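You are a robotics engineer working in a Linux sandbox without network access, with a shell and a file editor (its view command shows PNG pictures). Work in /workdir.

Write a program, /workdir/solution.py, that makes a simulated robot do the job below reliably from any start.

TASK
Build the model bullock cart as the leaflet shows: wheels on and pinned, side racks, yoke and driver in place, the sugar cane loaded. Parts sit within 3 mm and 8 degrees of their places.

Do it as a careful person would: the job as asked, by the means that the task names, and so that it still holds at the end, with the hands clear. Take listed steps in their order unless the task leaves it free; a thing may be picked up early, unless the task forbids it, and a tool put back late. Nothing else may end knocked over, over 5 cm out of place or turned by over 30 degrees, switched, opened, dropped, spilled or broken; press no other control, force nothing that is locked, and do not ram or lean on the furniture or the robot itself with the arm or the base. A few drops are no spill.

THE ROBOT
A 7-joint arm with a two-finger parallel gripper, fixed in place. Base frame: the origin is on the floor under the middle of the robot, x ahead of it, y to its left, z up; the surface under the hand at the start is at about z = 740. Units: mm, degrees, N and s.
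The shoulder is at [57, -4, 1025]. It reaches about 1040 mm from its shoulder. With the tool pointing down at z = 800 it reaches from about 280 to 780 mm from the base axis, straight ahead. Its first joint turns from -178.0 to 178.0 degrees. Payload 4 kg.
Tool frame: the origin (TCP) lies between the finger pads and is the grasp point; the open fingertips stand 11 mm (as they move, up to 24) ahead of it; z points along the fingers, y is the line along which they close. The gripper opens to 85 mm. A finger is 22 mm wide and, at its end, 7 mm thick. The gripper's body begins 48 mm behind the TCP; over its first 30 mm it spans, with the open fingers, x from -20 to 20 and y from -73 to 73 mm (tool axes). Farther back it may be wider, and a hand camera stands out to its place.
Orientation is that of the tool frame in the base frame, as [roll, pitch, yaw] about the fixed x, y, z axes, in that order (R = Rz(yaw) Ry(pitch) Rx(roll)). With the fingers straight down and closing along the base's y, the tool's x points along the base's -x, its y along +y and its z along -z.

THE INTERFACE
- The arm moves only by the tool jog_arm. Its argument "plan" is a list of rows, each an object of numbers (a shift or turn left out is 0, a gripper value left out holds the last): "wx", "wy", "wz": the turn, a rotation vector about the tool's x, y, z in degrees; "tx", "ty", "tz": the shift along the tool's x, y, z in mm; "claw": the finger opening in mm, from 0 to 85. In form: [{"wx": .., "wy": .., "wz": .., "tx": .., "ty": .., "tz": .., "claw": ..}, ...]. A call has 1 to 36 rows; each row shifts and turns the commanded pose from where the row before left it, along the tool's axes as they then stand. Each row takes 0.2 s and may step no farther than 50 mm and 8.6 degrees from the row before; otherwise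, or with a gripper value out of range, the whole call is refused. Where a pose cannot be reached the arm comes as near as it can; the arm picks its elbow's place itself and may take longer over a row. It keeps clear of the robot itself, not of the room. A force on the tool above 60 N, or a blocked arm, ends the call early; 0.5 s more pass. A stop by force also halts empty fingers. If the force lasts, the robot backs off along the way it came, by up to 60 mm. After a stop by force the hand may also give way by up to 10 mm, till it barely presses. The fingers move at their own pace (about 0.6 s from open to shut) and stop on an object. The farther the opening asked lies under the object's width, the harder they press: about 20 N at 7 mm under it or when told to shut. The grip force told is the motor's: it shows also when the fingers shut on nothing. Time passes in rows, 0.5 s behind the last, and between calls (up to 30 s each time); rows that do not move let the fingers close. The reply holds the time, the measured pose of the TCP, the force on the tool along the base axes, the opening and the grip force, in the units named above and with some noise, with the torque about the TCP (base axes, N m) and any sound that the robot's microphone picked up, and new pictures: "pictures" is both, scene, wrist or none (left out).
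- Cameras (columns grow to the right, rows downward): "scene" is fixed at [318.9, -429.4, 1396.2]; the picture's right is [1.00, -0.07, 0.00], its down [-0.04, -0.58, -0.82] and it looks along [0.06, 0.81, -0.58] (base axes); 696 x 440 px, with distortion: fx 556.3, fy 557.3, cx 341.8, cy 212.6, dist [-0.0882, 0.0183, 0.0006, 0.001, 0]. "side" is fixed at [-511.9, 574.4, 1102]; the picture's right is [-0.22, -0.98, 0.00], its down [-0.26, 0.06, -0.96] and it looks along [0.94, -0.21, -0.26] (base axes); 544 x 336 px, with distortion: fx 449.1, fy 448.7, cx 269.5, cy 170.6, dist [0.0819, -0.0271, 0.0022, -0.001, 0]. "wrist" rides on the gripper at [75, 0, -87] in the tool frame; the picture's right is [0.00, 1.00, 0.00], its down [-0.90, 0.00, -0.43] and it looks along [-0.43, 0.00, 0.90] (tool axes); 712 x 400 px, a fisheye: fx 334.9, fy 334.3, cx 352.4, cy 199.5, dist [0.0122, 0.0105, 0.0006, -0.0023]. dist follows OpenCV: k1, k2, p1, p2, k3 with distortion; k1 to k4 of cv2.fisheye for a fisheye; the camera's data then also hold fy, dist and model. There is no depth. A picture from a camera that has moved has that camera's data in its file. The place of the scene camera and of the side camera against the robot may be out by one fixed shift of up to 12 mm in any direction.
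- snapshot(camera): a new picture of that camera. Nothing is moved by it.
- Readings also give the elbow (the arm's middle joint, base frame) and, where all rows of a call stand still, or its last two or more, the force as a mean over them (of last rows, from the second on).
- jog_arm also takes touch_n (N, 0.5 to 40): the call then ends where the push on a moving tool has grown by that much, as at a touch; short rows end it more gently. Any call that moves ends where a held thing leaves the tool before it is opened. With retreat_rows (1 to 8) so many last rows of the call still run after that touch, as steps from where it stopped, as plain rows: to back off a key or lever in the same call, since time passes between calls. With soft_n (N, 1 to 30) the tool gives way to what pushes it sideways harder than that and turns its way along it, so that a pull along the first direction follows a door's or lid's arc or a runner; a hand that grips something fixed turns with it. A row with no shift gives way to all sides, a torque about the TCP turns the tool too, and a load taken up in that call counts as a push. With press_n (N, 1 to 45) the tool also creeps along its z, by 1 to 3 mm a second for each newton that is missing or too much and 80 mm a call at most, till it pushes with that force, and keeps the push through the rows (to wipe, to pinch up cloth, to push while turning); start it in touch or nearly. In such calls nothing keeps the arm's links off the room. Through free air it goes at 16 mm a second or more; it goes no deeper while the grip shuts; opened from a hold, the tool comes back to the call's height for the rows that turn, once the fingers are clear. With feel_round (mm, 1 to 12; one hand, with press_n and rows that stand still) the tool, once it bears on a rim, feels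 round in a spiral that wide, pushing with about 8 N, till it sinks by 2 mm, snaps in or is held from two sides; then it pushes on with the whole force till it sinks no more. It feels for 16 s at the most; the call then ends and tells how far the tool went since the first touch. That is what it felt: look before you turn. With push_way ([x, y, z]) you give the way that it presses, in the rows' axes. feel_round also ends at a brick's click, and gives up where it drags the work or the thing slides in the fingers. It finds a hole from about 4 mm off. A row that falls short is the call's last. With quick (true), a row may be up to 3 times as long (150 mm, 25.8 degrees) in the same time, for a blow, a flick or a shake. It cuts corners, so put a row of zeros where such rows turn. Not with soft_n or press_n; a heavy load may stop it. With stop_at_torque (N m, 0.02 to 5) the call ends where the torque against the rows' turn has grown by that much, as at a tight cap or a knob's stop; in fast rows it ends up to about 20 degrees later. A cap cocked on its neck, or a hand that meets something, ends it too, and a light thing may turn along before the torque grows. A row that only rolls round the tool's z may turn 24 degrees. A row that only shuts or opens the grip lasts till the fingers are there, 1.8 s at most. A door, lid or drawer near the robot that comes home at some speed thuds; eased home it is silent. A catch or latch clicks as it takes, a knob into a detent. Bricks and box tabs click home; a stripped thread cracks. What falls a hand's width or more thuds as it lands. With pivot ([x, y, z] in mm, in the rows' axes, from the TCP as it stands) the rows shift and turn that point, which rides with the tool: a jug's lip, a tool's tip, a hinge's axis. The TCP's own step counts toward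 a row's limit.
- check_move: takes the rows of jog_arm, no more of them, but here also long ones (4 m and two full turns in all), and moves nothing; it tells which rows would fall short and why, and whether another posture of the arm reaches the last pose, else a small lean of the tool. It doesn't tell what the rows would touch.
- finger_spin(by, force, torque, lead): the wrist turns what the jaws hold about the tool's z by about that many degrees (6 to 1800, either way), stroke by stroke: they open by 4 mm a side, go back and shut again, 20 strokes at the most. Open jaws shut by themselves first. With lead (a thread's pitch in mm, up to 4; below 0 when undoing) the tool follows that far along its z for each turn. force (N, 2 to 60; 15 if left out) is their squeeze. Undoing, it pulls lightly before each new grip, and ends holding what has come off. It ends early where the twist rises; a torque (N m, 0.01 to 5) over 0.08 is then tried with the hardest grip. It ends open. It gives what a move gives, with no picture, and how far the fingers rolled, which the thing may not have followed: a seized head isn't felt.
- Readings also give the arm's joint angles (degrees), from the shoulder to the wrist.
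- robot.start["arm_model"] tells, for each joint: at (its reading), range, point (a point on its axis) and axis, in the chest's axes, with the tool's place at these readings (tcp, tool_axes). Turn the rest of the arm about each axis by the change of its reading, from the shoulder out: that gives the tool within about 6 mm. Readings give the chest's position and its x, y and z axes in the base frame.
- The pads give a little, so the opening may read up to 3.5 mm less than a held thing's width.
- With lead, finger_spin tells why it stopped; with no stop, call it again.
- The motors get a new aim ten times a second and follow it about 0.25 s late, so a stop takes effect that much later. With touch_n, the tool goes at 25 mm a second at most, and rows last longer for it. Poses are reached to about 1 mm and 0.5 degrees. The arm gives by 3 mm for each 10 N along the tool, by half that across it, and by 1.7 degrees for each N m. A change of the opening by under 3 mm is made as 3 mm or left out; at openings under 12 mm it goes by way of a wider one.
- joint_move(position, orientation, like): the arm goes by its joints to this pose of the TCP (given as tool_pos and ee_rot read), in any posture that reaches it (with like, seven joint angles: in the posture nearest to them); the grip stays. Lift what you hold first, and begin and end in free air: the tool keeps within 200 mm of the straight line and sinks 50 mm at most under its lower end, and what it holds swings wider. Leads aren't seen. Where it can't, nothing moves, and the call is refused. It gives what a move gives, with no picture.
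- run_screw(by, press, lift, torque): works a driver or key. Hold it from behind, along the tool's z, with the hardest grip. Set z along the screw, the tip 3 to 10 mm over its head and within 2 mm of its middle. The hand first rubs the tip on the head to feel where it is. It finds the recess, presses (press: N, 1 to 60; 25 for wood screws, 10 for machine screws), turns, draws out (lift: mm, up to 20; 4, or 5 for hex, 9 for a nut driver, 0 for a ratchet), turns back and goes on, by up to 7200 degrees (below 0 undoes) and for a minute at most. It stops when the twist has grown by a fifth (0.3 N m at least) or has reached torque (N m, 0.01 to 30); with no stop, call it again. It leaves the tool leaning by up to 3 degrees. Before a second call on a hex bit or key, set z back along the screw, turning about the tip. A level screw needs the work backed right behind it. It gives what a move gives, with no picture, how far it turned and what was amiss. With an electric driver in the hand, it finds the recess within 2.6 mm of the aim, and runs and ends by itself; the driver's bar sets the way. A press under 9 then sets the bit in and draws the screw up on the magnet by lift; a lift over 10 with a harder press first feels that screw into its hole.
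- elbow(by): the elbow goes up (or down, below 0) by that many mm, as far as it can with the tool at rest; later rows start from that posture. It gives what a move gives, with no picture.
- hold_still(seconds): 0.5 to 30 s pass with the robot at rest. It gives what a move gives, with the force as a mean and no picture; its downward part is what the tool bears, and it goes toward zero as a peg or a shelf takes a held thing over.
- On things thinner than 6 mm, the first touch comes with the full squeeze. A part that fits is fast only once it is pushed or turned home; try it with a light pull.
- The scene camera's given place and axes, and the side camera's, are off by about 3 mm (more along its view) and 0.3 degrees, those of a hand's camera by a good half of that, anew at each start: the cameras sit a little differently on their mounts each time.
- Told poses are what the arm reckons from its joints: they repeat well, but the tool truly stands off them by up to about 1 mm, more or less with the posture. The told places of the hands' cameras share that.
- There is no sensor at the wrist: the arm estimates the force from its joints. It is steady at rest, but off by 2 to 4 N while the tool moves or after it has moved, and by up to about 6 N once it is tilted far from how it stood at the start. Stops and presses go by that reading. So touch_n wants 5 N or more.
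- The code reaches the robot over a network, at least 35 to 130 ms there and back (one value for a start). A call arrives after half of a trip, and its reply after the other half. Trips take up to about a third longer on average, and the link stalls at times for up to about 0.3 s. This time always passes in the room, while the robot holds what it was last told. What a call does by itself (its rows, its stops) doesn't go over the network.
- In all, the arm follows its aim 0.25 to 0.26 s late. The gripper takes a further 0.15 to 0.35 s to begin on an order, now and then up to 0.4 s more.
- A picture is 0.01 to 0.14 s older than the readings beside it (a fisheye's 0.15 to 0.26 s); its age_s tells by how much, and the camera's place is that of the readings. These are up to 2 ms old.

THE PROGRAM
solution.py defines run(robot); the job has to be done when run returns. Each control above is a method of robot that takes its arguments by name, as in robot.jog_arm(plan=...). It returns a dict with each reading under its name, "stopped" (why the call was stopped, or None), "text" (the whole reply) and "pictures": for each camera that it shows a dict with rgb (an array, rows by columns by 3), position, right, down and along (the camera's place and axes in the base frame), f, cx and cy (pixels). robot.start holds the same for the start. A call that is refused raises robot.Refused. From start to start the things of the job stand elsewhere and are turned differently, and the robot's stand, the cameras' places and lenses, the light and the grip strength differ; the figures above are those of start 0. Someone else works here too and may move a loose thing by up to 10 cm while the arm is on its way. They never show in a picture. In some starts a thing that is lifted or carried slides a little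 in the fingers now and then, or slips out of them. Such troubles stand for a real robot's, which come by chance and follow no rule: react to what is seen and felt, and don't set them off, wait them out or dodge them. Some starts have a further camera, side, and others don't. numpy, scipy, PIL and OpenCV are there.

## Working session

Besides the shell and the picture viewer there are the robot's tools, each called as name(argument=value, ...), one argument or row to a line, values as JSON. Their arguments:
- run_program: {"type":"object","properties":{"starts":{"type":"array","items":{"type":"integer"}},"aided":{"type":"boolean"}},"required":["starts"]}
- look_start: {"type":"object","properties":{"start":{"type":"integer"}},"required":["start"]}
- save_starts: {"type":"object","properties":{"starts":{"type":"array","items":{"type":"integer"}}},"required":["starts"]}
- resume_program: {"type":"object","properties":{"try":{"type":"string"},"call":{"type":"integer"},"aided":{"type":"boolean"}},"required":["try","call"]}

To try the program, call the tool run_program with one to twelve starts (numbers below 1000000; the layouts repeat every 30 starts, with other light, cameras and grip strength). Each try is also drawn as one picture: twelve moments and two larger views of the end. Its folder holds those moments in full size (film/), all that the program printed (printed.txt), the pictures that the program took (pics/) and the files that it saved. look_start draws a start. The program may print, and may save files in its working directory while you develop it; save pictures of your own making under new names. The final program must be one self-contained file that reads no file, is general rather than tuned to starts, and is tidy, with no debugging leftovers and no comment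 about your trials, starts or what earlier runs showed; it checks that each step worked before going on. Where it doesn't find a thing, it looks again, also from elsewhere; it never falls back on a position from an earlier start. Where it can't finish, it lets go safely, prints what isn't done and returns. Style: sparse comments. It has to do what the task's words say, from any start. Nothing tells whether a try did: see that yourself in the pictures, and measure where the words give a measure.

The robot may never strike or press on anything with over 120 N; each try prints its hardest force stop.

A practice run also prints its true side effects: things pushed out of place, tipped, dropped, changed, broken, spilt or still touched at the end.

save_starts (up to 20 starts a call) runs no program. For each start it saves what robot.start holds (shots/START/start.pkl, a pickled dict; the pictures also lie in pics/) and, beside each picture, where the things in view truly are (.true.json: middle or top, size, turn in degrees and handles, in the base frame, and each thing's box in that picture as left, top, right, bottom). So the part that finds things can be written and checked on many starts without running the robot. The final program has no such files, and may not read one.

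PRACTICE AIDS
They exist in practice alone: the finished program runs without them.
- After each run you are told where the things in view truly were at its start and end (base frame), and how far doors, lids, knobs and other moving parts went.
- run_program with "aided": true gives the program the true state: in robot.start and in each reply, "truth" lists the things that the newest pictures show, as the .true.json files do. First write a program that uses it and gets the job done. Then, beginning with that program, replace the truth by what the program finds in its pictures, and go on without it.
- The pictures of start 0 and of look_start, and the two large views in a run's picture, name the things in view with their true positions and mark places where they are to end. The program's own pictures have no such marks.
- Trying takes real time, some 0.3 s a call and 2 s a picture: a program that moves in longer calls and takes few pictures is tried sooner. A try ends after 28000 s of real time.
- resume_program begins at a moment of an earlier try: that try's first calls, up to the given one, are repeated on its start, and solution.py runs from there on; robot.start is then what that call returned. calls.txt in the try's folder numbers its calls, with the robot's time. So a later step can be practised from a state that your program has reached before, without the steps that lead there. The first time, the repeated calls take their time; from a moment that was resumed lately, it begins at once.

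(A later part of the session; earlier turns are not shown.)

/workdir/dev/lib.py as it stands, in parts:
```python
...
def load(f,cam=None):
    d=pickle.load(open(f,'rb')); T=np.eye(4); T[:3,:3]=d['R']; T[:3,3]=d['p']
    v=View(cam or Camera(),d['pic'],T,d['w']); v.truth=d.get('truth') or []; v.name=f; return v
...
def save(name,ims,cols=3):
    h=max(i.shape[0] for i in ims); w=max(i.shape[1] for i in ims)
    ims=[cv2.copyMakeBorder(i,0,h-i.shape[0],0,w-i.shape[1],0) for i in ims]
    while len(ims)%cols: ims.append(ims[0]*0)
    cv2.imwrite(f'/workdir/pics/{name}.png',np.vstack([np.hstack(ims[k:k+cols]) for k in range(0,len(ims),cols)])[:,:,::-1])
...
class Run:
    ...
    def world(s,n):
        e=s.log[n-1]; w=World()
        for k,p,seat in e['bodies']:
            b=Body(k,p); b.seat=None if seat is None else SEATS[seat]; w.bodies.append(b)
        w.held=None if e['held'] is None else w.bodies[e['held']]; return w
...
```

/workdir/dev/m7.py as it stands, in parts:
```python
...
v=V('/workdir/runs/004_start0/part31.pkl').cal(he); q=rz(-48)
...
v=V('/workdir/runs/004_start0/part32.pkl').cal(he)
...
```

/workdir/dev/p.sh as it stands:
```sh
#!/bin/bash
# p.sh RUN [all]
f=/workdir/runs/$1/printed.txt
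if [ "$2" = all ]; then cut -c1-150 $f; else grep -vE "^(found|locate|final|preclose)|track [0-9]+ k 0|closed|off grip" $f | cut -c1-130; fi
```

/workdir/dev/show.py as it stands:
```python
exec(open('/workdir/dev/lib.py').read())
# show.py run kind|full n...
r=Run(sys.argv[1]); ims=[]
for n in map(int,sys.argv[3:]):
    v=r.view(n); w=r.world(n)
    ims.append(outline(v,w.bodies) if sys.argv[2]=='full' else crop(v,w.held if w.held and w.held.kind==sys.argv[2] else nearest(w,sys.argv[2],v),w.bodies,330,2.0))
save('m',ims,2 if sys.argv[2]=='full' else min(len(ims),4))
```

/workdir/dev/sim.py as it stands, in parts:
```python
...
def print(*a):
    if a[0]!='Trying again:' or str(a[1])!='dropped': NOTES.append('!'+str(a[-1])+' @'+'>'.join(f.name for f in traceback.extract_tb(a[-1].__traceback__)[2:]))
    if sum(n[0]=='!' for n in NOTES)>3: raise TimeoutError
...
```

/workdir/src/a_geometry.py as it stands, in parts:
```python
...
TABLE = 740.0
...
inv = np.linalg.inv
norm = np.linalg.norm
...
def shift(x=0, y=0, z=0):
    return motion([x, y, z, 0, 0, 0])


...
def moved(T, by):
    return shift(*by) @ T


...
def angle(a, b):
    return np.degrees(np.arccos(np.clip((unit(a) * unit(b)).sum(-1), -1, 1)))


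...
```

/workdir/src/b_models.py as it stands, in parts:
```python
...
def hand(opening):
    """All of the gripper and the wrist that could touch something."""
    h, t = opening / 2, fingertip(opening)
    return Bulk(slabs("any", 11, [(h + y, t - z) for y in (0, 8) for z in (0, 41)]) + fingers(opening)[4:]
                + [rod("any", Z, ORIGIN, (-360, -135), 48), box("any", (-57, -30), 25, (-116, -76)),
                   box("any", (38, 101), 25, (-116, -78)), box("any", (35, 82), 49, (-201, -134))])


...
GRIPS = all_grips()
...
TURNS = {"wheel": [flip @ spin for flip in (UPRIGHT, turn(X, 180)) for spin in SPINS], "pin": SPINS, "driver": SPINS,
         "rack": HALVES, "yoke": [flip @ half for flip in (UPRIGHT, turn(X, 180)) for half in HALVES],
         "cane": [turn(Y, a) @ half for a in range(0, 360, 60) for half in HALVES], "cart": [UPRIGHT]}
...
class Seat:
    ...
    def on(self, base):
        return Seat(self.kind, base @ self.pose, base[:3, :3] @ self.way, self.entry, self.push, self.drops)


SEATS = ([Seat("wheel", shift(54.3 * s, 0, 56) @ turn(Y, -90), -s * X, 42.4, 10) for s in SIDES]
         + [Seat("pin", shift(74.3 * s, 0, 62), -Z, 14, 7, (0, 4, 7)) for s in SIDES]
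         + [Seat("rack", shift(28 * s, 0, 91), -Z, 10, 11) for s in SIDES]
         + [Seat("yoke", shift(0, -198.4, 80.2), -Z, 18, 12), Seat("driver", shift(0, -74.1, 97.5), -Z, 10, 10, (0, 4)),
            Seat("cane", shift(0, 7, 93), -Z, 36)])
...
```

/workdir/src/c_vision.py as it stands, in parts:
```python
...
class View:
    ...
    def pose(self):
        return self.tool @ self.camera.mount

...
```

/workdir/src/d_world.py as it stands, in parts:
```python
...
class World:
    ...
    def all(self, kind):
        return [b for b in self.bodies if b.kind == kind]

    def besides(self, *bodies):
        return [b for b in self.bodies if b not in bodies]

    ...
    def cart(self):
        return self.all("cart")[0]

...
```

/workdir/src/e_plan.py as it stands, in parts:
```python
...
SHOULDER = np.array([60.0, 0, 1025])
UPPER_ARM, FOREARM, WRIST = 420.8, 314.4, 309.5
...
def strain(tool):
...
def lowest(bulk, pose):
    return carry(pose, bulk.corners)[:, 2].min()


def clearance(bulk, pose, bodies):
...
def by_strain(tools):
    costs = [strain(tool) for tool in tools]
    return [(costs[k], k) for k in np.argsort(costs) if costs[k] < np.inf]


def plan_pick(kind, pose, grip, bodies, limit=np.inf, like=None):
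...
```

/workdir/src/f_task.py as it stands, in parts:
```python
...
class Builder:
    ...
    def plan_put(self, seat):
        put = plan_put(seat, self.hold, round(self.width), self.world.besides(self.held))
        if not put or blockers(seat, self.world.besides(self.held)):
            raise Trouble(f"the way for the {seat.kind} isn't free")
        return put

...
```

```bash
cd /workdir; export OMP_NUM_THREADS=1 OPENBLAS_NUM_THREADS=1; for r in 0 140 127; do echo == $r; dev/p.sh 015_start$r | grep -v "seated\|seeming" ; done; python dev/show.py 015_start124 full 56 58; cat > dev/t37.py <<'EOF'
exec(open('/workdir/dev/lib.py').read())
w=Run(sys.argv[1]).world(int(sys.argv[2])); kind=sys.argv[3]
for part in [b for b in w.all(kind) if not b.seat]:
    others=w.besides(part); seats=[s.on(w.cart.pose) for s in SEATS if s.kind==kind and not any(b.seat is s for b in w.bodies)]
    print(part.pose,'gap',clearance(part.shape,moved(part.pose,Z*8),others))
    for k,g in enumerate(GRIPS[kind]):
        p=plan_pick(kind,part.pose,g,others); q=[plan_put(s,inv(g.pose),g.width,others) for s in seats]
        print(k,'ang %.0f'%angle(g.pose[:3,2],-Z),g.width,g.cost,'pick',p and '%.0f slope %.0f open %d'%(p.cost,angle(p.tool[:3,2],-Z),p.opening),'put',[x and round(x.cost) for x in q])
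EOF
python dev/t37.py 015_start124 59 pin; python dev/t37.py 015_start124 57 pin
```

```text
== 0
PICK wheel call 16 t 103 grip 0 open 28 slope 0 roll 10 cost 4
PUT wheel call 31 drop 0 open 24 slope 0 roll -11 cost 11
  touch-down -1.2 True
  push 7.0 gained 6.4 [0.1 0.3 0.3]
  push 38.5 gained 38.6 [-0.2 -0.4 -0.5]
PICK wheel call 53 t 207 grip 0 open 28 slope 0 roll -28 cost 4
PUT wheel call 65 drop 0 open 24 slope 0 roll 10 cost 12
  touch-down 0.4 True
  push 7.0 gained 7.0 [ 0.  -0.2 -0.2]
  push 37.9 gained 37.7 [ 0.   0.3 -0.1]
PICK pin call 87 t 313 grip 1 open 28 slope 0 roll -79 cost 5
PUT pin call 107 drop 0 open 24 slope 0 roll -88 cost 23
  peck [0. 0.] left 0.0 [-0.  0.] False
PICK pin call 124 t 397 grip 1 open 28 slope 0 roll 99 cost 17
PUT pin call 145 drop 0 open 24 slope 1 roll 82 cost 32
  peck [0. 0.] left 0.3 [-0.1  0.6] False
PICK rack call 162 t 474 grip 3 open 24 slope 1 roll 23 cost 4
PUT rack call 178 drop 0 open 20 slope 1 roll -1 cost 16
  peck [0. 0.] left 0.3 [-0.5  0.3] False
PICK rack call 195 t 544 grip 2 open 24 slope 0 roll 28 cost 4
PUT rack call 209 drop 0 open 14 slope 0 roll -7 cost 17
  peck [0. 0.] left -0.2 [ 0.2 -0.1] False
PICK yoke call 226 t 618 grip 0 open 34 slope 1 roll -55 cost 6
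PUT yoke call 240 drop 0 open 30 slope 1 roll -86 cost 18
  peck [0. 0.] left 1.2 [-0.1  0. ] True
PICK driver call 257 t 692 grip 0 open 39 slope 0 roll 28 cost 12
PUT driver call 269 drop 0 open 35 slope 0 roll 72 cost 9
  peck [0. 0.] left -0.0 [0.2 0.8] False
  gaze 64.1514591941571 0.00
  gaze 141.1514591941571 0.22
  gaze -0.8733079367021901 0.21
PICK cane call 317 t 858 grip 5 open 49 slope 1 roll 34 cost 5
PUT cane call 334 drop 0 open 46 slope 0 roll -5 cost 20
  peck [0. 0.] left 1.0 [0.1 0.2] True
The cart is built.
== 140
PICK wheel call 16 t 97 grip 0 open 28 slope 0 roll -4 cost 4
PUT wheel call 36 drop 0 open 24 slope 0 roll 19 cost 13
  touch-down -0.5 True
  push 7.0 gained 6.6 [-0.1  0.2 -0.2]
  push 38.3 gained 38.3 [-0.1 -0.2  0.2]
PICK wheel call 58 t 199 grip 0 open 28 slope 0 roll 100 cost 4
PUT wheel call 72 drop 0 open 24 slope 0 roll -4 cost 13
  touch-down 0.2 True
  push 7.0 gained 6.8 [-0.1 -0.  -0.3]
  push 38.1 gained 37.6 [ 0.2 -0.1 -0.2]
PICK pin call 94 t 313 grip 0 open 28 slope 0 roll -22 cost 16
  track 33 k 1 1.83/1.80 [-0.   0.  -0.2 -0.  -0.  -0. ] err [ 0.1 -0.4 -0.2] tilt 0/0
PUT pin call 109 drop 0 open 24 slope 1 roll -64 cost 24
  peck [0. 0.] left 0.4 [ 0.5 -0.3] False
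PICK pin call 126 t 387 grip 4 open 28 slope 33 roll 96 cost 13
PUT pin call 143 drop 0 open 24 slope 32 roll 56 cost 35
  peck [0. 0.] left -0.0 [0.1 0.1] False
PICK rack call 160 t 461 grip 2 open 24 slope 1 roll 24 cost 4
PUT rack call 176 drop 0 open 14 slope 0 roll 3 cost 17
  peck [0. 0.] left 1.8 [-0.4 -0.5] False
PICK rack call 193 t 527 grip 3 open 24 slope 1 roll 29 cost 4
PUT rack call 212 drop 0 open 14 slope 0 roll 7 cost 17
  peck [0. 0.] left -0.3 [-0.7 -0.2] False
PICK yoke call 229 t 599 grip 0 open 34 slope 1 roll -55 cost 6
PUT yoke call 242 drop 0 open 30 slope 1 roll 84 cost 23
  peck [0. 0.] left 0.3 [-0.4  0.1] False
ASIDE driver [ 0.   1.   0.   0.   0.  31.7]
PICK driver call 267 t 709 grip 19 open 39 slope 1 roll 97 cost 11
PUT driver call 279 drop 0 open 34 slope 2 roll -22 cost 49
PICK driver call 288 t 770 grip 11 open 39 slope 32 roll -16 cost 23
PUT driver call 305 drop 4 open 28 slope 57 roll 125 cost 85
  peck [0. 0.] left 0.5 [-0.1 -0.1] False
  gaze -54.16749194216629 0.00
  gaze -163.16749194216627 0.16
  gaze -2.211816543772329 0.20
  gaze -2.211816543772329 0.20
PICK cane call 358 t 949 grip 5 open 49 slope 1 roll -142 cost 16
PUT cane call 371 drop 0 open 46 slope 0 roll 10 cost 17
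  peck [0. 0.] left 2.3 [-0.2  0.1] False
The cart is built.
== 127
PICK wheel call 16 t 103 grip 0 open 28 slope 0 roll -10 cost 4
PUT wheel call 36 drop 0 open 24 slope 0 roll -7 cost 12
  touch-down -0.5 True
  push 7.0 gained 7.0 [ 0.4 -0.  -0.4]
  push 37.9 gained 38.0 [-0.2 -0.2 -0. ]
ASIDE wheel [ 1.  0.  0.  0.  0. 62.]
PICK wheel call 63 t 228 grip 8 open 39 slope 35 roll 35 cost 13
  track 25 k 7 1.45/1.22 [ 0.9 -0.  -0.2  0.  -4.  -0.1] err [ 1.  -2.5  0.2] tilt 90/56
  SLID
  track 27 k 1 1.47/1.43 [-0.3 -0.   0.6  0.  -1.5 -0.1] err [ 1.1 -1.6  1. ] tilt 90/70
PUT wheel call 75 drop 0 open 35 slope 36 roll 88 cost 15
PICK wheel call 84 t 289 grip 0 open 28 slope 0 roll -33 cost 4
PUT wheel call 101 drop 0 open 24 slope 0 roll 11 cost 14
  touch-down -0.3 True
  push 7.0 gained 7.6 [-0.1  0.1 -0.1]
  push 37.3 gained 37.8 [-0.2  0.1 -0.2]
PICK pin call 123 t 399 grip 1 open 28 slope 1 roll 55 cost 6
  track 45 k 2 1.59/1.52 [-0.  -0.   0.7  0.  -0.  -0. ] err [ 0.5 -0.9  1.4] tilt 0/0
PUT pin call 135 drop 0 open 24 slope 0 roll -88 cost 27
  peck [0. 0.] left 1.4 [ 0.4 -0.5] False
PICK pin call 152 t 475 grip 0 open 28 slope 0 roll -80 cost 14
PUT pin call 164 drop 0 open 24 slope 1 roll -73 cost 38
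  peck [0. 0.] left 1.3 [ 0.1 -0.7] False
PICK rack call 181 t 544 grip 2 open 24 slope 1 roll 27 cost 4
PUT rack call 200 drop 0 open 14 slope 0 roll 6 cost 16
  peck [0. 0.] left -0.1 [0.4 0.4] False
PICK rack call 217 t 618 grip 3 open 24 slope 1 roll 22 cost 4
Trying again: the rack slipped out of the fingers
PICK rack call 241 t 669 grip 3 open 24 slope 0 roll 22 cost 4
PUT rack call 261 drop 0 open 14 slope 1 roll 1 cost 17
  peck [0. 0.] left -0.5 [ 0.3 -0.8] False
PICK yoke call 278 t 741 grip 0 open 34 slope 1 roll -57 cost 6
PUT yoke call 290 drop 0 open 30 slope 1 roll 81 cost 25
  peck [0. 0.] left 2.2 [-0.2 -0.2] False
PICK driver call 307 t 832 grip 0 open 39 slope 0 roll -46 cost 8
PUT driver call 323 drop 0 open 35 slope 0 roll 84 cost 9
  peck [0. 0.] left -0.0 [0.2 0.5] False
  gaze 53.25886690747927 0.20
  gaze 54.25886690747927 0.20
  gaze 0.19845610606910213 0.20
PICK cane call 376 t 1003 grip 1 open 49 slope 16 roll 40 cost 7
PUT cane call 391 drop 0 open 46 slope 17 roll 3 cost 26
  peck [0. 0.] left 1.1 [0.8 0.2] False
Trying again: the cane doesn't sit right
Trying again: the cane doesn't sit right
ASIDE cane [ 0.   0.   1.   0.   0.  34.6]
PICK cane call 427 t 1124 grip 3 open 42 slope 9 roll -2 cost 45
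PUT cane call 439 drop 0 open 46 slope 8 roll 58 cost 12
PICK cane call 448 t 1180 grip 3 open 49 slope 9 roll 62 cost 6
PUT cane call 468 drop 0 open 46 slope 8 roll -1 cost 27
  peck [0. 0.] left 2.2 [-1.1  0.1] False
The cart is built.
[[  0.   -0.6  -0.8 152.7]
 [  0.    0.8  -0.6 450.4]
 [  1.    0.    0.  745.2]
 [  0.    0.    0.    1. ]] gap 7.259094477033614
0 ang 0 12 0 pick None put [25]
1 ang 0 12 0 pick None put [25]
2 ang 0 12 6 pick None put [39]
3 ang 0 12 6 pick None put [39]
4 ang 32 12 40 pick None put [48]
5 ang 32 12 40 pick None put [48]
6 ang 45 12 40 pick None put [74]
7 ang 45 12 40 pick None put [76]
8 ang 58 12 40 pick None put [None]
9 ang 58 12 40 pick None put [None]
10 ang 75 12 40 pick 23 slope 14 open 28 put [None]
11 ang 75 12 40 pick 23 slope 14 open 28 put [None]
12 ang 90 12 40 pick 26 slope 1 open 28 put [None]
13 ang 90 12 40 pick 35 slope 1 open 28 put [None]
14 ang 120 12 40 pick None put [None]
15 ang 120 12 40 pick None put [None]
16 ang 135 12 40 pick None put [None]
17 ang 135 12 40 pick None put [None]
18 ang 120 12 50 pick 32 slope 31 open 28 put [None]
19 ang 120 12 50 pick 47 slope 31 open 28 put [None]
20 ang 135 12 50 pick None put [None]
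21 ang 135 12 50 pick 56 slope 46 open 28 put [None]
22 ang 90 28 80 pick None put [None]
23 ang 90 28 80 pick None put [None]
[[  0.   -0.6  -0.8 152.1]
 [  0.    0.8  -0.6 449.8]
 [  1.    0.    0.  745. ]
 [  0.    0.    0.    1. ]] gap 7.1187560742355345
0 ang 0 12 0 pick None put [25]
1 ang 0 12 0 pick None put [25]
2 ang 0 12 6 pick None put [39]
3 ang 0 12 6 pick None put [39]
4 ang 32 12 40 pick None put [48]
5 ang 32 12 40 pick None put [48]
6 ang 45 12 40 pick None put [74]
7 ang 45 12 40 pick None put [76]
8 ang 58 12 40 pick 46 slope 31 open 28 put [None]
9 ang 58 12 40 pick 31 slope 31 open 28 put [None]
10 ang 75 12 40 pick 23 slope 14 open 28 put [None]
11 ang 75 12 40 pick 23 slope 14 open 28 put [None]
12 ang 90 12 40 pick None put [None]
13 ang 90 12 40 pick None put [None]
14 ang 120 12 40 pick None put [None]
15 ang 120 12 40 pick None put [None]
16 ang 135 12 40 pick None put [None]
17 ang 135 12 40 pick None put [None]
18 ang 120 12 50 pick 34 slope 31 open 28 put [None]
19 ang 120 12 50 pick 50 slope 31 open 28 put [None]
20 ang 135 12 50 pick None put [None]
21 ang 135 12 50 pick 59 slope 46 open 28 put [None]
22 ang 90 28 80 pick None put [None]
23 ang 90 28 80 pick None put [None]
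```

View /workdir/pics/m.png

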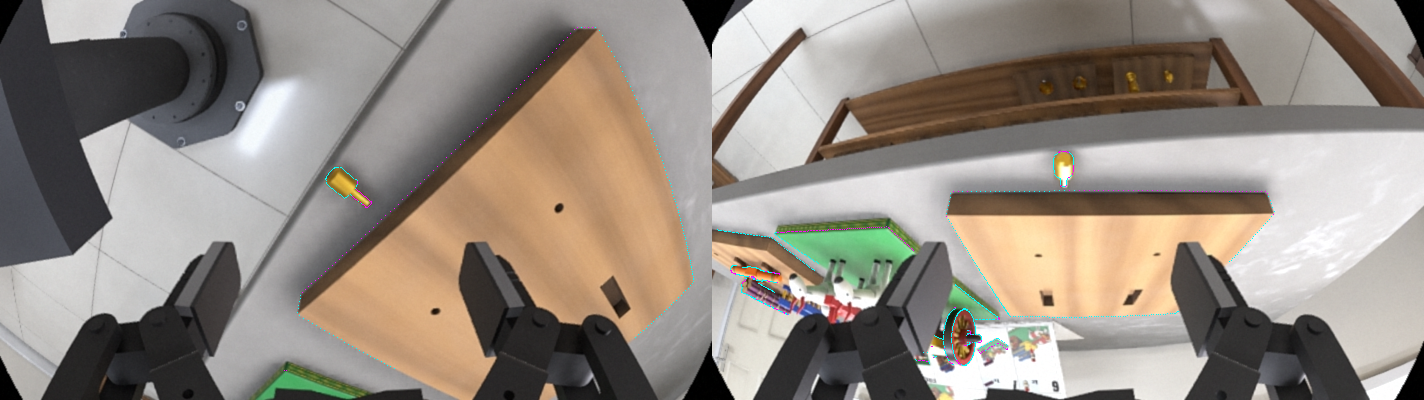

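```bash
cd /workdir; dev/p.sh 015_start127 all | sed -n '/PICK cane call 376/,/PUT cane call 439/p'; dev/p.sh 015_start127 all | sed -n '/PICK rack call 217/,/PUT rack call 261/p'
```

```text
PICK cane call 376 t 1003 grip 1 open 49 slope 16 roll 40 cost 7
preclose cane 111,112,113 [719.3 267.6 780.5] 0.30 0.78 0.77 0.75 err [-0.7 -0.4  0.5] tilt 1/0
  closed 34.4
  off grip [ 0.   0.4  0.2 -1.1 -0.8 -0. ]
  seeming 114 0.67 [ 0.1  0.5  0.   0.1 -0.3 -0.4]
  track 115 k 0 1.67/1.67 [ 0. -0. -0.  0. -0. -0.] err [-0.1  0.8  0.4] tilt 1/0
  track 116 k 0 1.68/1.68 [ 0.  0. -0.  0. -0. -0.] err [0.4 0.7 0.6] tilt 0/1
locate cart 116 [505.  492.1 739.1] 0.10 0.87 0.84 0.92 err [ 1.7 -0.4 -0.9] tilt 0/0
  track 117 k 0 1.61/1.61 [ 0.  -0.2 -0.1 -0.  -0.1  0.2] err [-0.1  0.6  0.6] tilt 0/1
locate cart 116,117 [504.7 492.3 738.8] 0.16 0.86 0.81 0.94 err [ 1.2 -0.1 -1.3] tilt 0/0
PUT cane call 391 drop 0 open 46 slope 17 roll 3 cost 26
  peck [0. 0.] left 1.1 [0.8 0.2] False
locate cane 118,119 [510.9 498.  827.3] 0.25 0.87 0.85 0.68 err [-0.1  1.  -5.7] tilt 16/0
locate cart 118,119 [505.2 492.2 739.4] 0.37 0.80 0.78 0.90 err [ 1.7 -0.2 -0.6] tilt 0/0
  seated? cane [-0.1  1.2 -5.1] 15.7
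Trying again: the cane doesn't sit right
locate cane 123,124 [511.6 495.6 828.3] 0.24 0.74 0.69 0.74 err [ 0.6 -1.4 -4.7] tilt 11/0
locate cart 123,124 [504.3 492.2 739.8] 0.48 0.83 0.81 0.98 err [ 1.  -0.3 -0.2] tilt 0/0
  seated? cane [ 2.5  0.5 -4.5] 11.7
Trying again: the cane doesn't sit right
locate cane 128,129 [510.2 496.3 832.1] 0.23 0.79 0.74 0.72 err [-0.8 -0.7 -0.9] tilt 2/0
ASIDE cane [ 0.   0.   1.   0.   0.  34.6]
locate cane 130,131 [509.5 495.7 832.2] 0.24 0.76 0.76 0.84 err [-1.5 -1.3 -0.8] tilt 1/0
PICK cane call 427 t 1124 grip 3 open 42 slope 9 roll -2 cost 45
preclose cane 130,131,132 [509.6 495.8 832.3] 0.30 0.74 0.74 0.79 err [-1.4 -1.2 -0.7] tilt 1/0
  closed 34.4
  off grip [ 0.4 -0.1  0.9 -0.1  0.1 -0.2]
  seeming 133 0.69 [ 0.6  0.1  0.3 -0.2  0.9 -0.1]
  track 134 k 0 1.76/1.76 [-0.   0.1 -0.  -0.  -0.  -0.1] err [-1.4 -1.  -0.6] tilt 1/0
  track 135 k 0 1.71/1.71 [-0.   0.  -0.1  0.  -0.  -0. ] err [ 1.2 -1.4 -0.1] tilt 0/1
locate board 135 [222.7 654.3 739.6] 0.47 0.96 0.93 1.00 err [ -0.3   0.3 -10.4] tilt 0/0
  track 136 k 0 1.74/1.74 [ 0.   0.2  0.  -0.   0.  -0.1] err [ 1.5 -2.1 -0.4] tilt 0/1
locate board 135,136 [222.9 654.  739.4] 0.83 0.93 0.91 1.00 err [ -0.1   0.  -10.6] tilt 0/0
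PUT cane call 439 drop 0 open 46 slope 8 roll 58 cost 12
PICK rack call 217 t 618 grip 3 open 24 slope 1 roll 22 cost 4
preclose rack 66,67,68 [602.3 352.9 771.6] 0.46 0.82 0.82 0.97 err [ 0.3 -0.1 -1.4] tilt 0/0
  closed 8.0
  off grip [-0.2  0.3  0.   0.3 -0.  -0. ]
  seeming 69 0.89 [-0.4 -0.  -0.  -0.2 -1.  -0. ]
  track 70 k 0 2.13/2.13 [ 0.   0.  -0.  -0.   0.1  0. ] err [ 0.1  0.1 -1.3] tilt 1/1
Trying again: the rack slipped out of the fingers
found rack 71,72,73 [601.4 353.6 773. ] 0.64 0.85 0.85 0.92 err [-0.6 -0.4 -0. ] tilt 1/0
locate rack 74,75 [602.5 353.9 772. ] 0.35 0.86 0.86 1.00 err [ 0.5 -0.1 -1. ] tilt 0/0
PICK rack call 241 t 669 grip 3 open 24 slope 0 roll 22 cost 4
preclose rack 74,75,76 [602.4 353.7 771.8] 0.47 0.88 0.88 0.98 err [ 0.4 -0.3 -1.2] tilt 0/0
  closed 8.0
  off grip [ 0.3 -0.2 -0.5  0.4 -0.7  0.1]
  seeming 77 0.94 [-0.1 -0.3 -0.3  0.6 -0.2  0. ]
  track 78 k 0 2.21/2.21 [ 0.   0.  -0.  -0.1  0.   0. ] err [ 0.7 -0.  -0.6] tilt 1/0
  track 79 k 0 2.07/2.07 [ 0.   0.  -0.  -0.   0.  -0.1] err [-0.1  0.5 -1.3] tilt 0/1
locate cart 79 [505.  492.3 739.2] 0.21 0.85 0.81 0.96 err [ 1.5 -0.1 -0.9] tilt 0/0
  track 80 k 0 2.11/2.11 [ 0.   0.1 -0.  -0.1  0.  -0.1] err [ 0.5  0.6 -0.7] tilt 0/1
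locate cart 79,80 [505.  492.1 739.3] 0.36 0.82 0.78 0.90 err [ 1.5 -0.3 -0.7] tilt 0/0
PUT rack call 261 drop 0 open 14 slope 1 roll 1 cost 17
```

View /workdir/runs/015_start127/film.png

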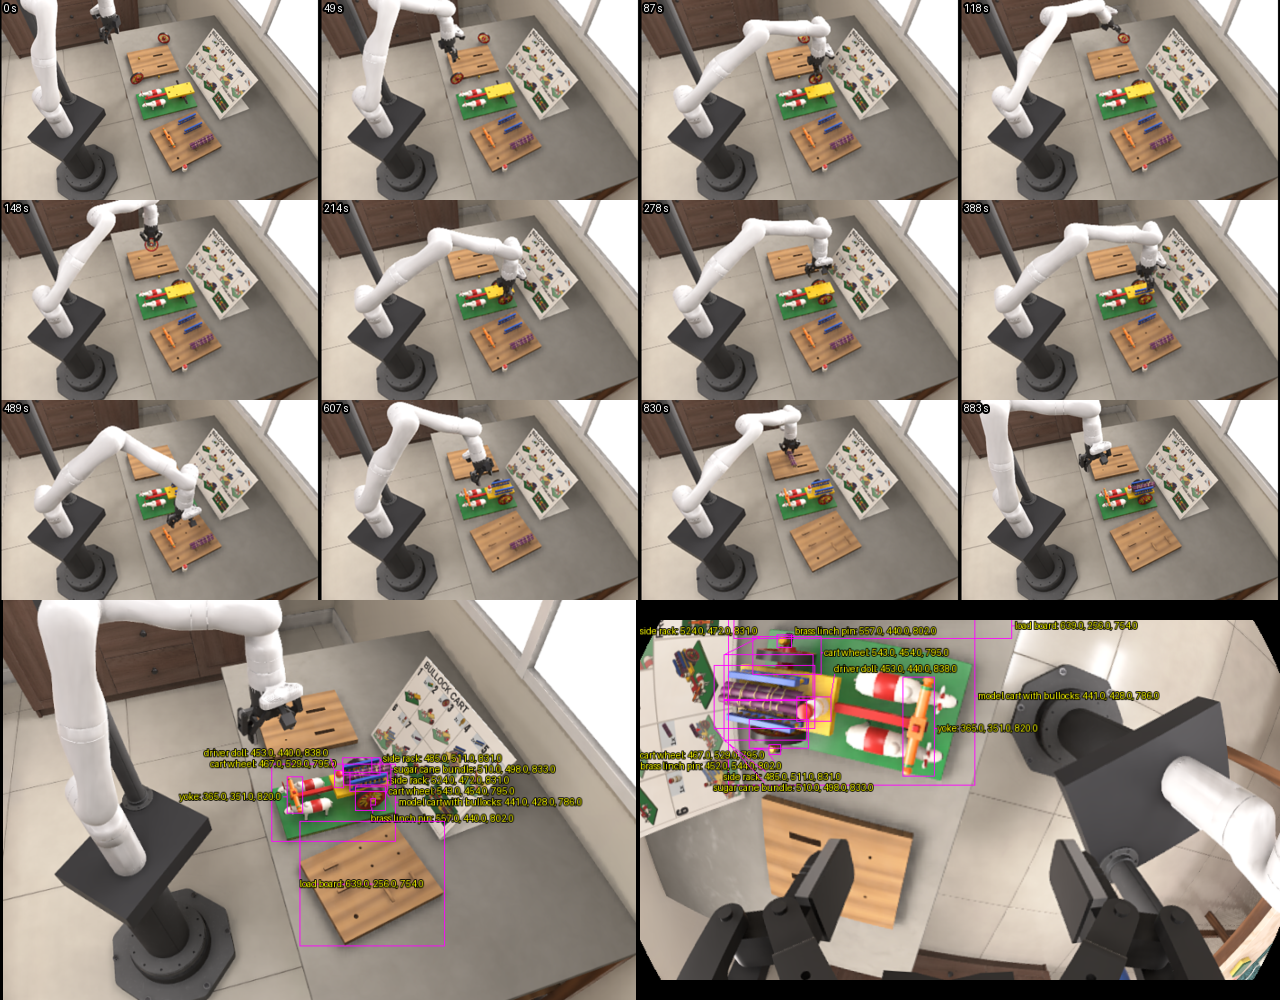

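```bash
cd /workdir && export OMP_NUM_THREADS=1 OPENBLAS_NUM_THREADS=1; cat dev/t17.py; ls start0/pics shots/0/pics; python -c "
import json
d=json.load(open('shots/0/pics/000_scene.true.json'));print(d.keys());print([ (k,v) for k,v in d.items() if k!='things']); print(d['things'][-3:])"; python dev/t17.py 015_start127 cane 118 119
```

```text
exec(open('/workdir/dev/lib.py').read())
r=Run(sys.argv[1]); ns=list(map(int,sys.argv[3:])); V=[r.view(n) for n in ns]; w=r.world(ns[-1]); LEVEL=2
b=nearest(w,sys.argv[2],V[-1]); t0=time.time(); f=w.locate(b,V); print('%.1fs'%(time.time()-t0))
save('m',[crop(v,b,w.bodies,330,2.0) for v in V],len(V))
shots/0/pics:
000_scene.json
000_scene.png
000_scene.true.json
000_side.json
000_side.png
000_side.true.json
000_wrist.json
000_wrist.png
000_wrist.true.json

start0/pics:
000_scene.json
000_scene.png
000_side.json
000_side.png
000_wrist.json
000_wrist.png
dict_keys(['time_s', 'things'])
[('time_s', 0.0)]
[{'name': 'driver doll', 'centre': [427.0, 92.0, 770.0], 'size': [23.0, 23.0, 59.0], 'yaw': 80.0, 'tilt': 0, 'foot_top_z': [740.0, 799.0], 'box': [386, 343, 403, 377]}, {'name': 'sugar cane bundle', 'centre': [666.0, 170.0, 780.0], 'size': [34.0, 128.0, 30.0], 'yaw': -38.0, 'tilt': 0, 'foot_top_z': [765.0, 795.0], 'box': [515, 275, 561, 342]}, {'name': 'load board', 'centre': [585.0, 165.0, 754.0], 'size': [240.0, 280.0, 28.0], 'yaw': -38.0, 'tilt': 0, 'foot_top_z': [740.0, 768.0], 'box': [374, 248, 588, 434]}]
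cane [([511.0, 496.8, 832.5], 6, 0.23, 0.78, 0.76, 0.72, 1.15), ([511.2, 495.4, 821.3], 12, 0.24, 0.77, 0.77, 0.52, 0.94), ([514.0, 495.6, 815.7], 11, 0.24, 0.77, 0.76, 0.51, 0.91), ([471.9, 466.6, 821.3], 14, 0.18, 0.72, 0.72, 0.37, 0.6), ([511.2, 497.0, 832.6], 3, 0.23, 0.75, 0.74, 0.69, 1.13)]
locate cane 118,119 [511.  496.8 832.5] 0.23 0.78 0.76 0.72 err [ 0.  -0.2 -0.5] tilt 6/0
1.2s
```

View /workdir/start0/pics/000_scene.png

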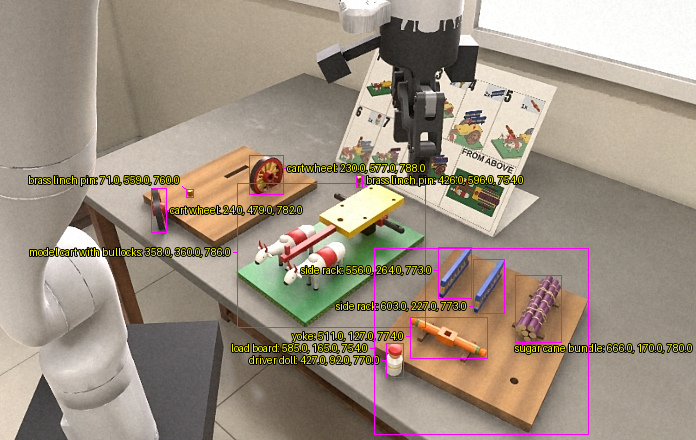

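```bash
cd /workdir && ls -lt pics | head -70 | awk '{print $8,$9}' | tr '\n' ';'; ls runs/003_start0 runs/004_start0 runs/005_start0 runs/006_start0 | head -120 | tr '\n' ' '; grep -l -i "leaf" dev/*.py
```

```text
 ;18:49 m.png;14:25 m2.png;14:00 b.png;14:00 a.png;13:42 leaf_top.png;13:30 m18.jpg;13:30 m12.jpg;13:30 m6.jpg;13:30 m0.jpg;runs/003_start0: calls.txt film film.png first.pkl leaf0.pkl leaf1.pkl leaf2.pkl leaf3.pkl leaf4.pkl leaf5.pkl pics printed.txt solution.py  runs/004_start0: calls.txt cart0.pkl cart1.pkl cart3.pkl cart4.pkl cart5.pkl cart6.pkl cart7.pkl cart8.pkl film film.png leaf0.pkl leaf1.pkl leaf2.pkl leaf3.pkl leaf4.pkl leaf5.pkl part00.pkl part01.pkl part02.pkl part10.pkl part11.pkl part12.pkl part20.pkl part21.pkl part22.pkl part30.pkl part31.pkl part32.pkl pics pin0.pkl pin1.pkl printed.txt solution.py wheel0.pkl wheel1.pkl wheel2.pkl wheel3.pkl  runs/005_start0: calls.txt end.pkl film film.png fing0.pkl fing12.pkl fing24.pkl fing40.pkl fing60.pkl pics printed.txt solution.py  runs/006_start0: calls.txt cane_a.pkl cane_b.pkl cane_c.pkl cane_d.pkl cane_e.pkl cane_f.pkl cane_g.pkl cane_h.pkl doll_a.pkl doll_b.pkl doll_c.pkl doll_d.pkl doll_e.pkl doll_f.pkl doll_g.pkl doll_h.pkl end.pkl film film.png pics pin0_a.pkl pin0_b.pkl pin0_c.pkl pin0_d.pkl pin0_e.pkl pin0_f.pkl pin0_g.pkl pin0_h.pkl pin1_a.pkl pin1_b.pkl pin1_c.pkl pin1_d.pkl pin1_e.pkl pin1_f.pkl pin1_g.pkl pin1_h.pkl printed.txt rack0_a.pkl rack0_b.pkl rack0_c.pkl rack0_d.pkl rack0_e.pkl rack0_f.pkl rack0_g.pkl rack0_h.pkl rack1_a.pkl rack1_b.pkl rack1_c.pkl rack1_d.pkl dev/m4.py
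dev/m5.py
dev/m7.py
dev/sim.py
dev/t12.py
dev/t31.py
```

View /workdir/pics/leaf_top.png

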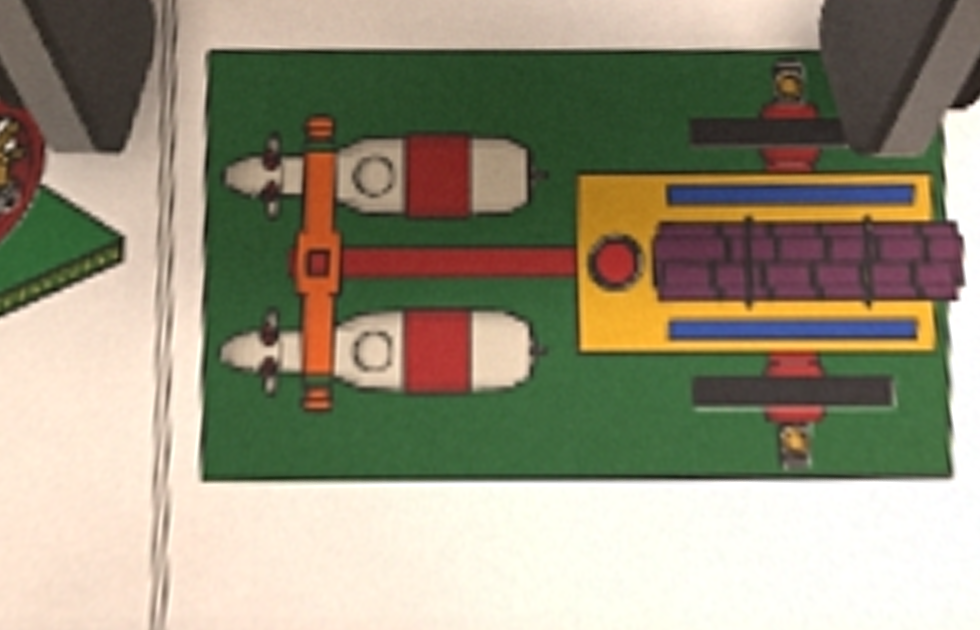

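```bash
cd /workdir && cat dev/m7.py dev/t12.py | head -60; python - <<'EOF'
exec(open('/workdir/dev/lib.py').read())
V=[load(f'/workdir/runs/004_start0/leaf{k}.pkl') for k in range(6)]
save('m',[cv2.resize(v.rgb.astype(np.uint8),None,fx=.7,fy=.7) for v in V],3)
EOF
```

```text
import sys; sys.path.insert(0,'/workdir/dev')
from vis0 import *
ims=[]
def rect(i,cam,plane):
    s=pickle.load(open(f'/workdir/shots/{i}/start.pkl','rb')); p=s['pictures'][cam]
    R=Rot.from_euler('xyz',s['ee_rot'],degrees=True).as_matrix(); A=np.array([p['right'],p['down'],p['along']])
    sc=2;xr=(-130,130);yr=(-280,30)
    X,Y=np.meshgrid(np.arange(xr[0],xr[1],1/sc),np.arange(yr[0],yr[1],1/sc))
    P=s['tool_pos']+X[...,None]*R[:,plane]+Y[...,None]*R[:,2]
    K=np.array([[p['f'],0,p['cx']],[0,p['fy'],p['cy']],[0,0,1]])
    uv=cv2.projectPoints(((P-p['position'])@A.T).reshape(-1,3),np.zeros(3),np.zeros(3),K,p['dist'])[0].reshape(*X.shape,2).astype(np.float32)
    ims.append(grid(cv2.remap(p['rgb'],uv[...,0],uv[...,1],cv2.INTER_CUBIC),xr,(-30,280),sc,20))
best=[]
for i in range(30):
    s=pickle.load(open(f'/workdir/shots/{i}/start.pkl','rb')); p=s['pictures']['side']
    d=np.array(s['tool_pos'])+[0,0,220]-p['position']; A=np.array([p['right'],p['down'],p['along']]); q=A@d
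    v=q[1]/q[2]*p['f']+p['cy']; u=q[0]/q[2]*p['f']+p['cx']
    if v>-10: print(i,unit(d),int(np.linalg.norm(d)),int(u),int(v))
rect(0,'scene',0); rect(6,'scene',0); rect(11,'scene',1)
x=np.load('/workdir/dev/x1.npy'); he=x[:6]
v=V('/workdir/runs/004_start0/part31.pkl').cal(he); q=rz(-48)
ims.append(grid(v.plane(np.array([427,92,740.]),q[:,1],q[:,2],(-25,25),(-10,68),8),(-25,25),(-10,68),8,5))
v=V('/workdir/runs/004_start0/part32.pkl').cal(he)
ims.append(grid(v.plane(np.array([427,92,740.]),-q[:,0],q[:,2],(-25,25),(-10,68),8),(-25,25),(-10,68),8,5))
v=V('/workdir/runs/004_start0/leaf4.pkl'); a=cv2.resize(v.rgb[::-1,::-1][95:175,350:410],None,fx=7.5,fy=7.5,interpolation=cv2.INTER_CUBIC)
v=V('/workdir/runs/004_start0/leaf0.pkl'); b=cv2.resize(v.rgb[::-1,::-1][240:290,320:355],None,fx=12,fy=12,interpolation=cv2.INTER_CUBIC)
save('a',ims[:3]); save('b',ims[3:]+[a,b],4)
exec(open('/workdir/dev/lib.py').read())
STOCK=STOCK[:4]
ims=[]
for st in (4,10):
    c,S=start_views(st); w=World(); w.discover(S); 
    L=w.all('leaflet')
    if not L: continue
    T=L[0].pose@turn(X,-27)@turn(X,90)
    v=S[2]
    ims.append(rect(v,T,(-230,230),(-10,310),2.2,20))
    A,B=np.meshgrid(np.arange(-230,230,1/2.2),np.arange(310,-10,-1/2.2))
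    at,ins=v.index(v.project(carry(T,np.stack([A,B,0*A],-1).reshape(-1,3))))
    g=(SUITS[v.cells[at],COLOUR['green']]*ins).reshape(A.shape)
    m=np.dstack([g*255]*3).astype(np.uint8)
    for s in L[0].shape.solids[:6]:
        P=carry(turn(X,27),s.corners)[::2][:,[0,2]]
        cv2.polylines(m,[np.c_[(P[:,0]+230)*2.2,(310-P[:,1])*2.2].astype(np.int32)],True,(255,0,0))
    ims.append(m)
save('m',ims[:2],2)
```

View /workdir/pics/m.png

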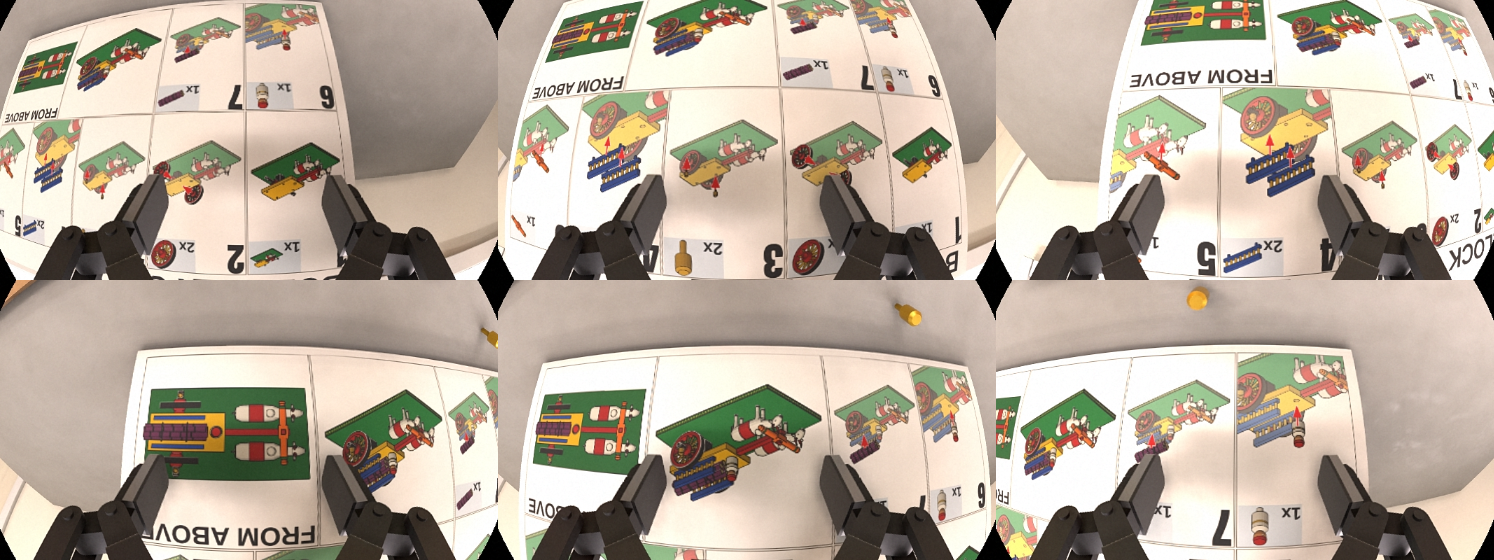

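```bash
cd /workdir && export OMP_NUM_THREADS=1 OPENBLAS_NUM_THREADS=1; cat > dev/t38.py <<'EOF'
exec(open('/workdir/dev/lib.py').read())
for n in (57,59):
    w=Run('015_start124').world(n); part=[b for b in w.all('pin') if not b.seat][0]; others=w.besides(part)
    for gi in (8,9,12,13):
        g=GRIPS['pin'][gi]; tools=part.pose@np.array(TURNS['pin'])@g.pose
        for c,k in by_strain(tools)[:2]:
            t=tools[k]; print(n,gi,k,'%.0f'%c,'back %.0f'%strain(t@shift(z=-30)),'far %.0f'%norm(t[:3,3]-WRIST*t[:3,2]-SHOULDER),[('%.1f'%clearance(hand(o),t,others),'%.1f'%(lowest(hand(o),t)-TABLE)) for o in (12,17,28)])
EOF
python dev/t38.py
```

```text
57 8 1 10 back 9 far 421 [('-2.8', '-2.8'), ('-3.4', '-3.4'), ('-4.4', '-4.4')]
57 8 2 12 back 12 far 485 [('-5.8', '-5.8'), ('-7.0', '-7.0'), ('-9.3', '-9.3')]
57 9 0 6 back 6 far 354 [('0.6', '0.6'), ('0.7', '0.7'), ('1.1', '1.1')]
57 9 1 8 back 8 far 421 [('-2.8', '-2.8'), ('-3.4', '-3.4'), ('-4.4', '-4.4')]
57 12 0 0 back 0 far 462 [('0.3', '0.3'), ('0.4', '0.4'), ('0.9', '0.9')]
57 12 1 2 back 2 far 522 [('-3.1', '-3.1'), ('-3.7', '-3.7'), ('-4.6', '-4.6')]
57 13 1 6 back 6 far 522 [('-3.1', '-3.1'), ('-3.7', '-3.7'), ('-4.6', '-4.6')]
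57 13 2 8 back 8 far 584 [('-6.1', '-6.1'), ('-7.2', '-7.2'), ('-9.5', '-9.5')]
59 8 1 10 back 9 far 418 [('-2.8', '-2.8'), ('-3.4', '-3.4'), ('-4.3', '-4.3')]
59 8 2 12 back 12 far 482 [('-5.7', '-5.7'), ('-6.9', '-6.9'), ('-9.2', '-9.2')]
59 9 1 8 back 8 far 418 [('-2.8', '-2.8'), ('-3.4', '-3.4'), ('-4.3', '-4.3')]
59 9 2 12 back 12 far 482 [('-5.7', '-5.7'), ('-6.9', '-6.9'), ('-9.2', '-9.2')]
59 12 0 0 back 0 far 461 [('0.5', '0.5'), ('0.6', '0.6'), ('1.1', '1.1')]
59 12 1 2 back 2 far 521 [('-3.0', '-3.0'), ('-3.5', '-3.5'), ('-4.5', '-4.5')]
59 13 1 6 back 6 far 521 [('-3.0', '-3.0'), ('-3.5', '-3.5'), ('-4.5', '-4.5')]
59 13 2 8 back 8 far 582 [('-5.9', '-5.9'), ('-7.1', '-7.1'), ('-9.4', '-9.4')]
```

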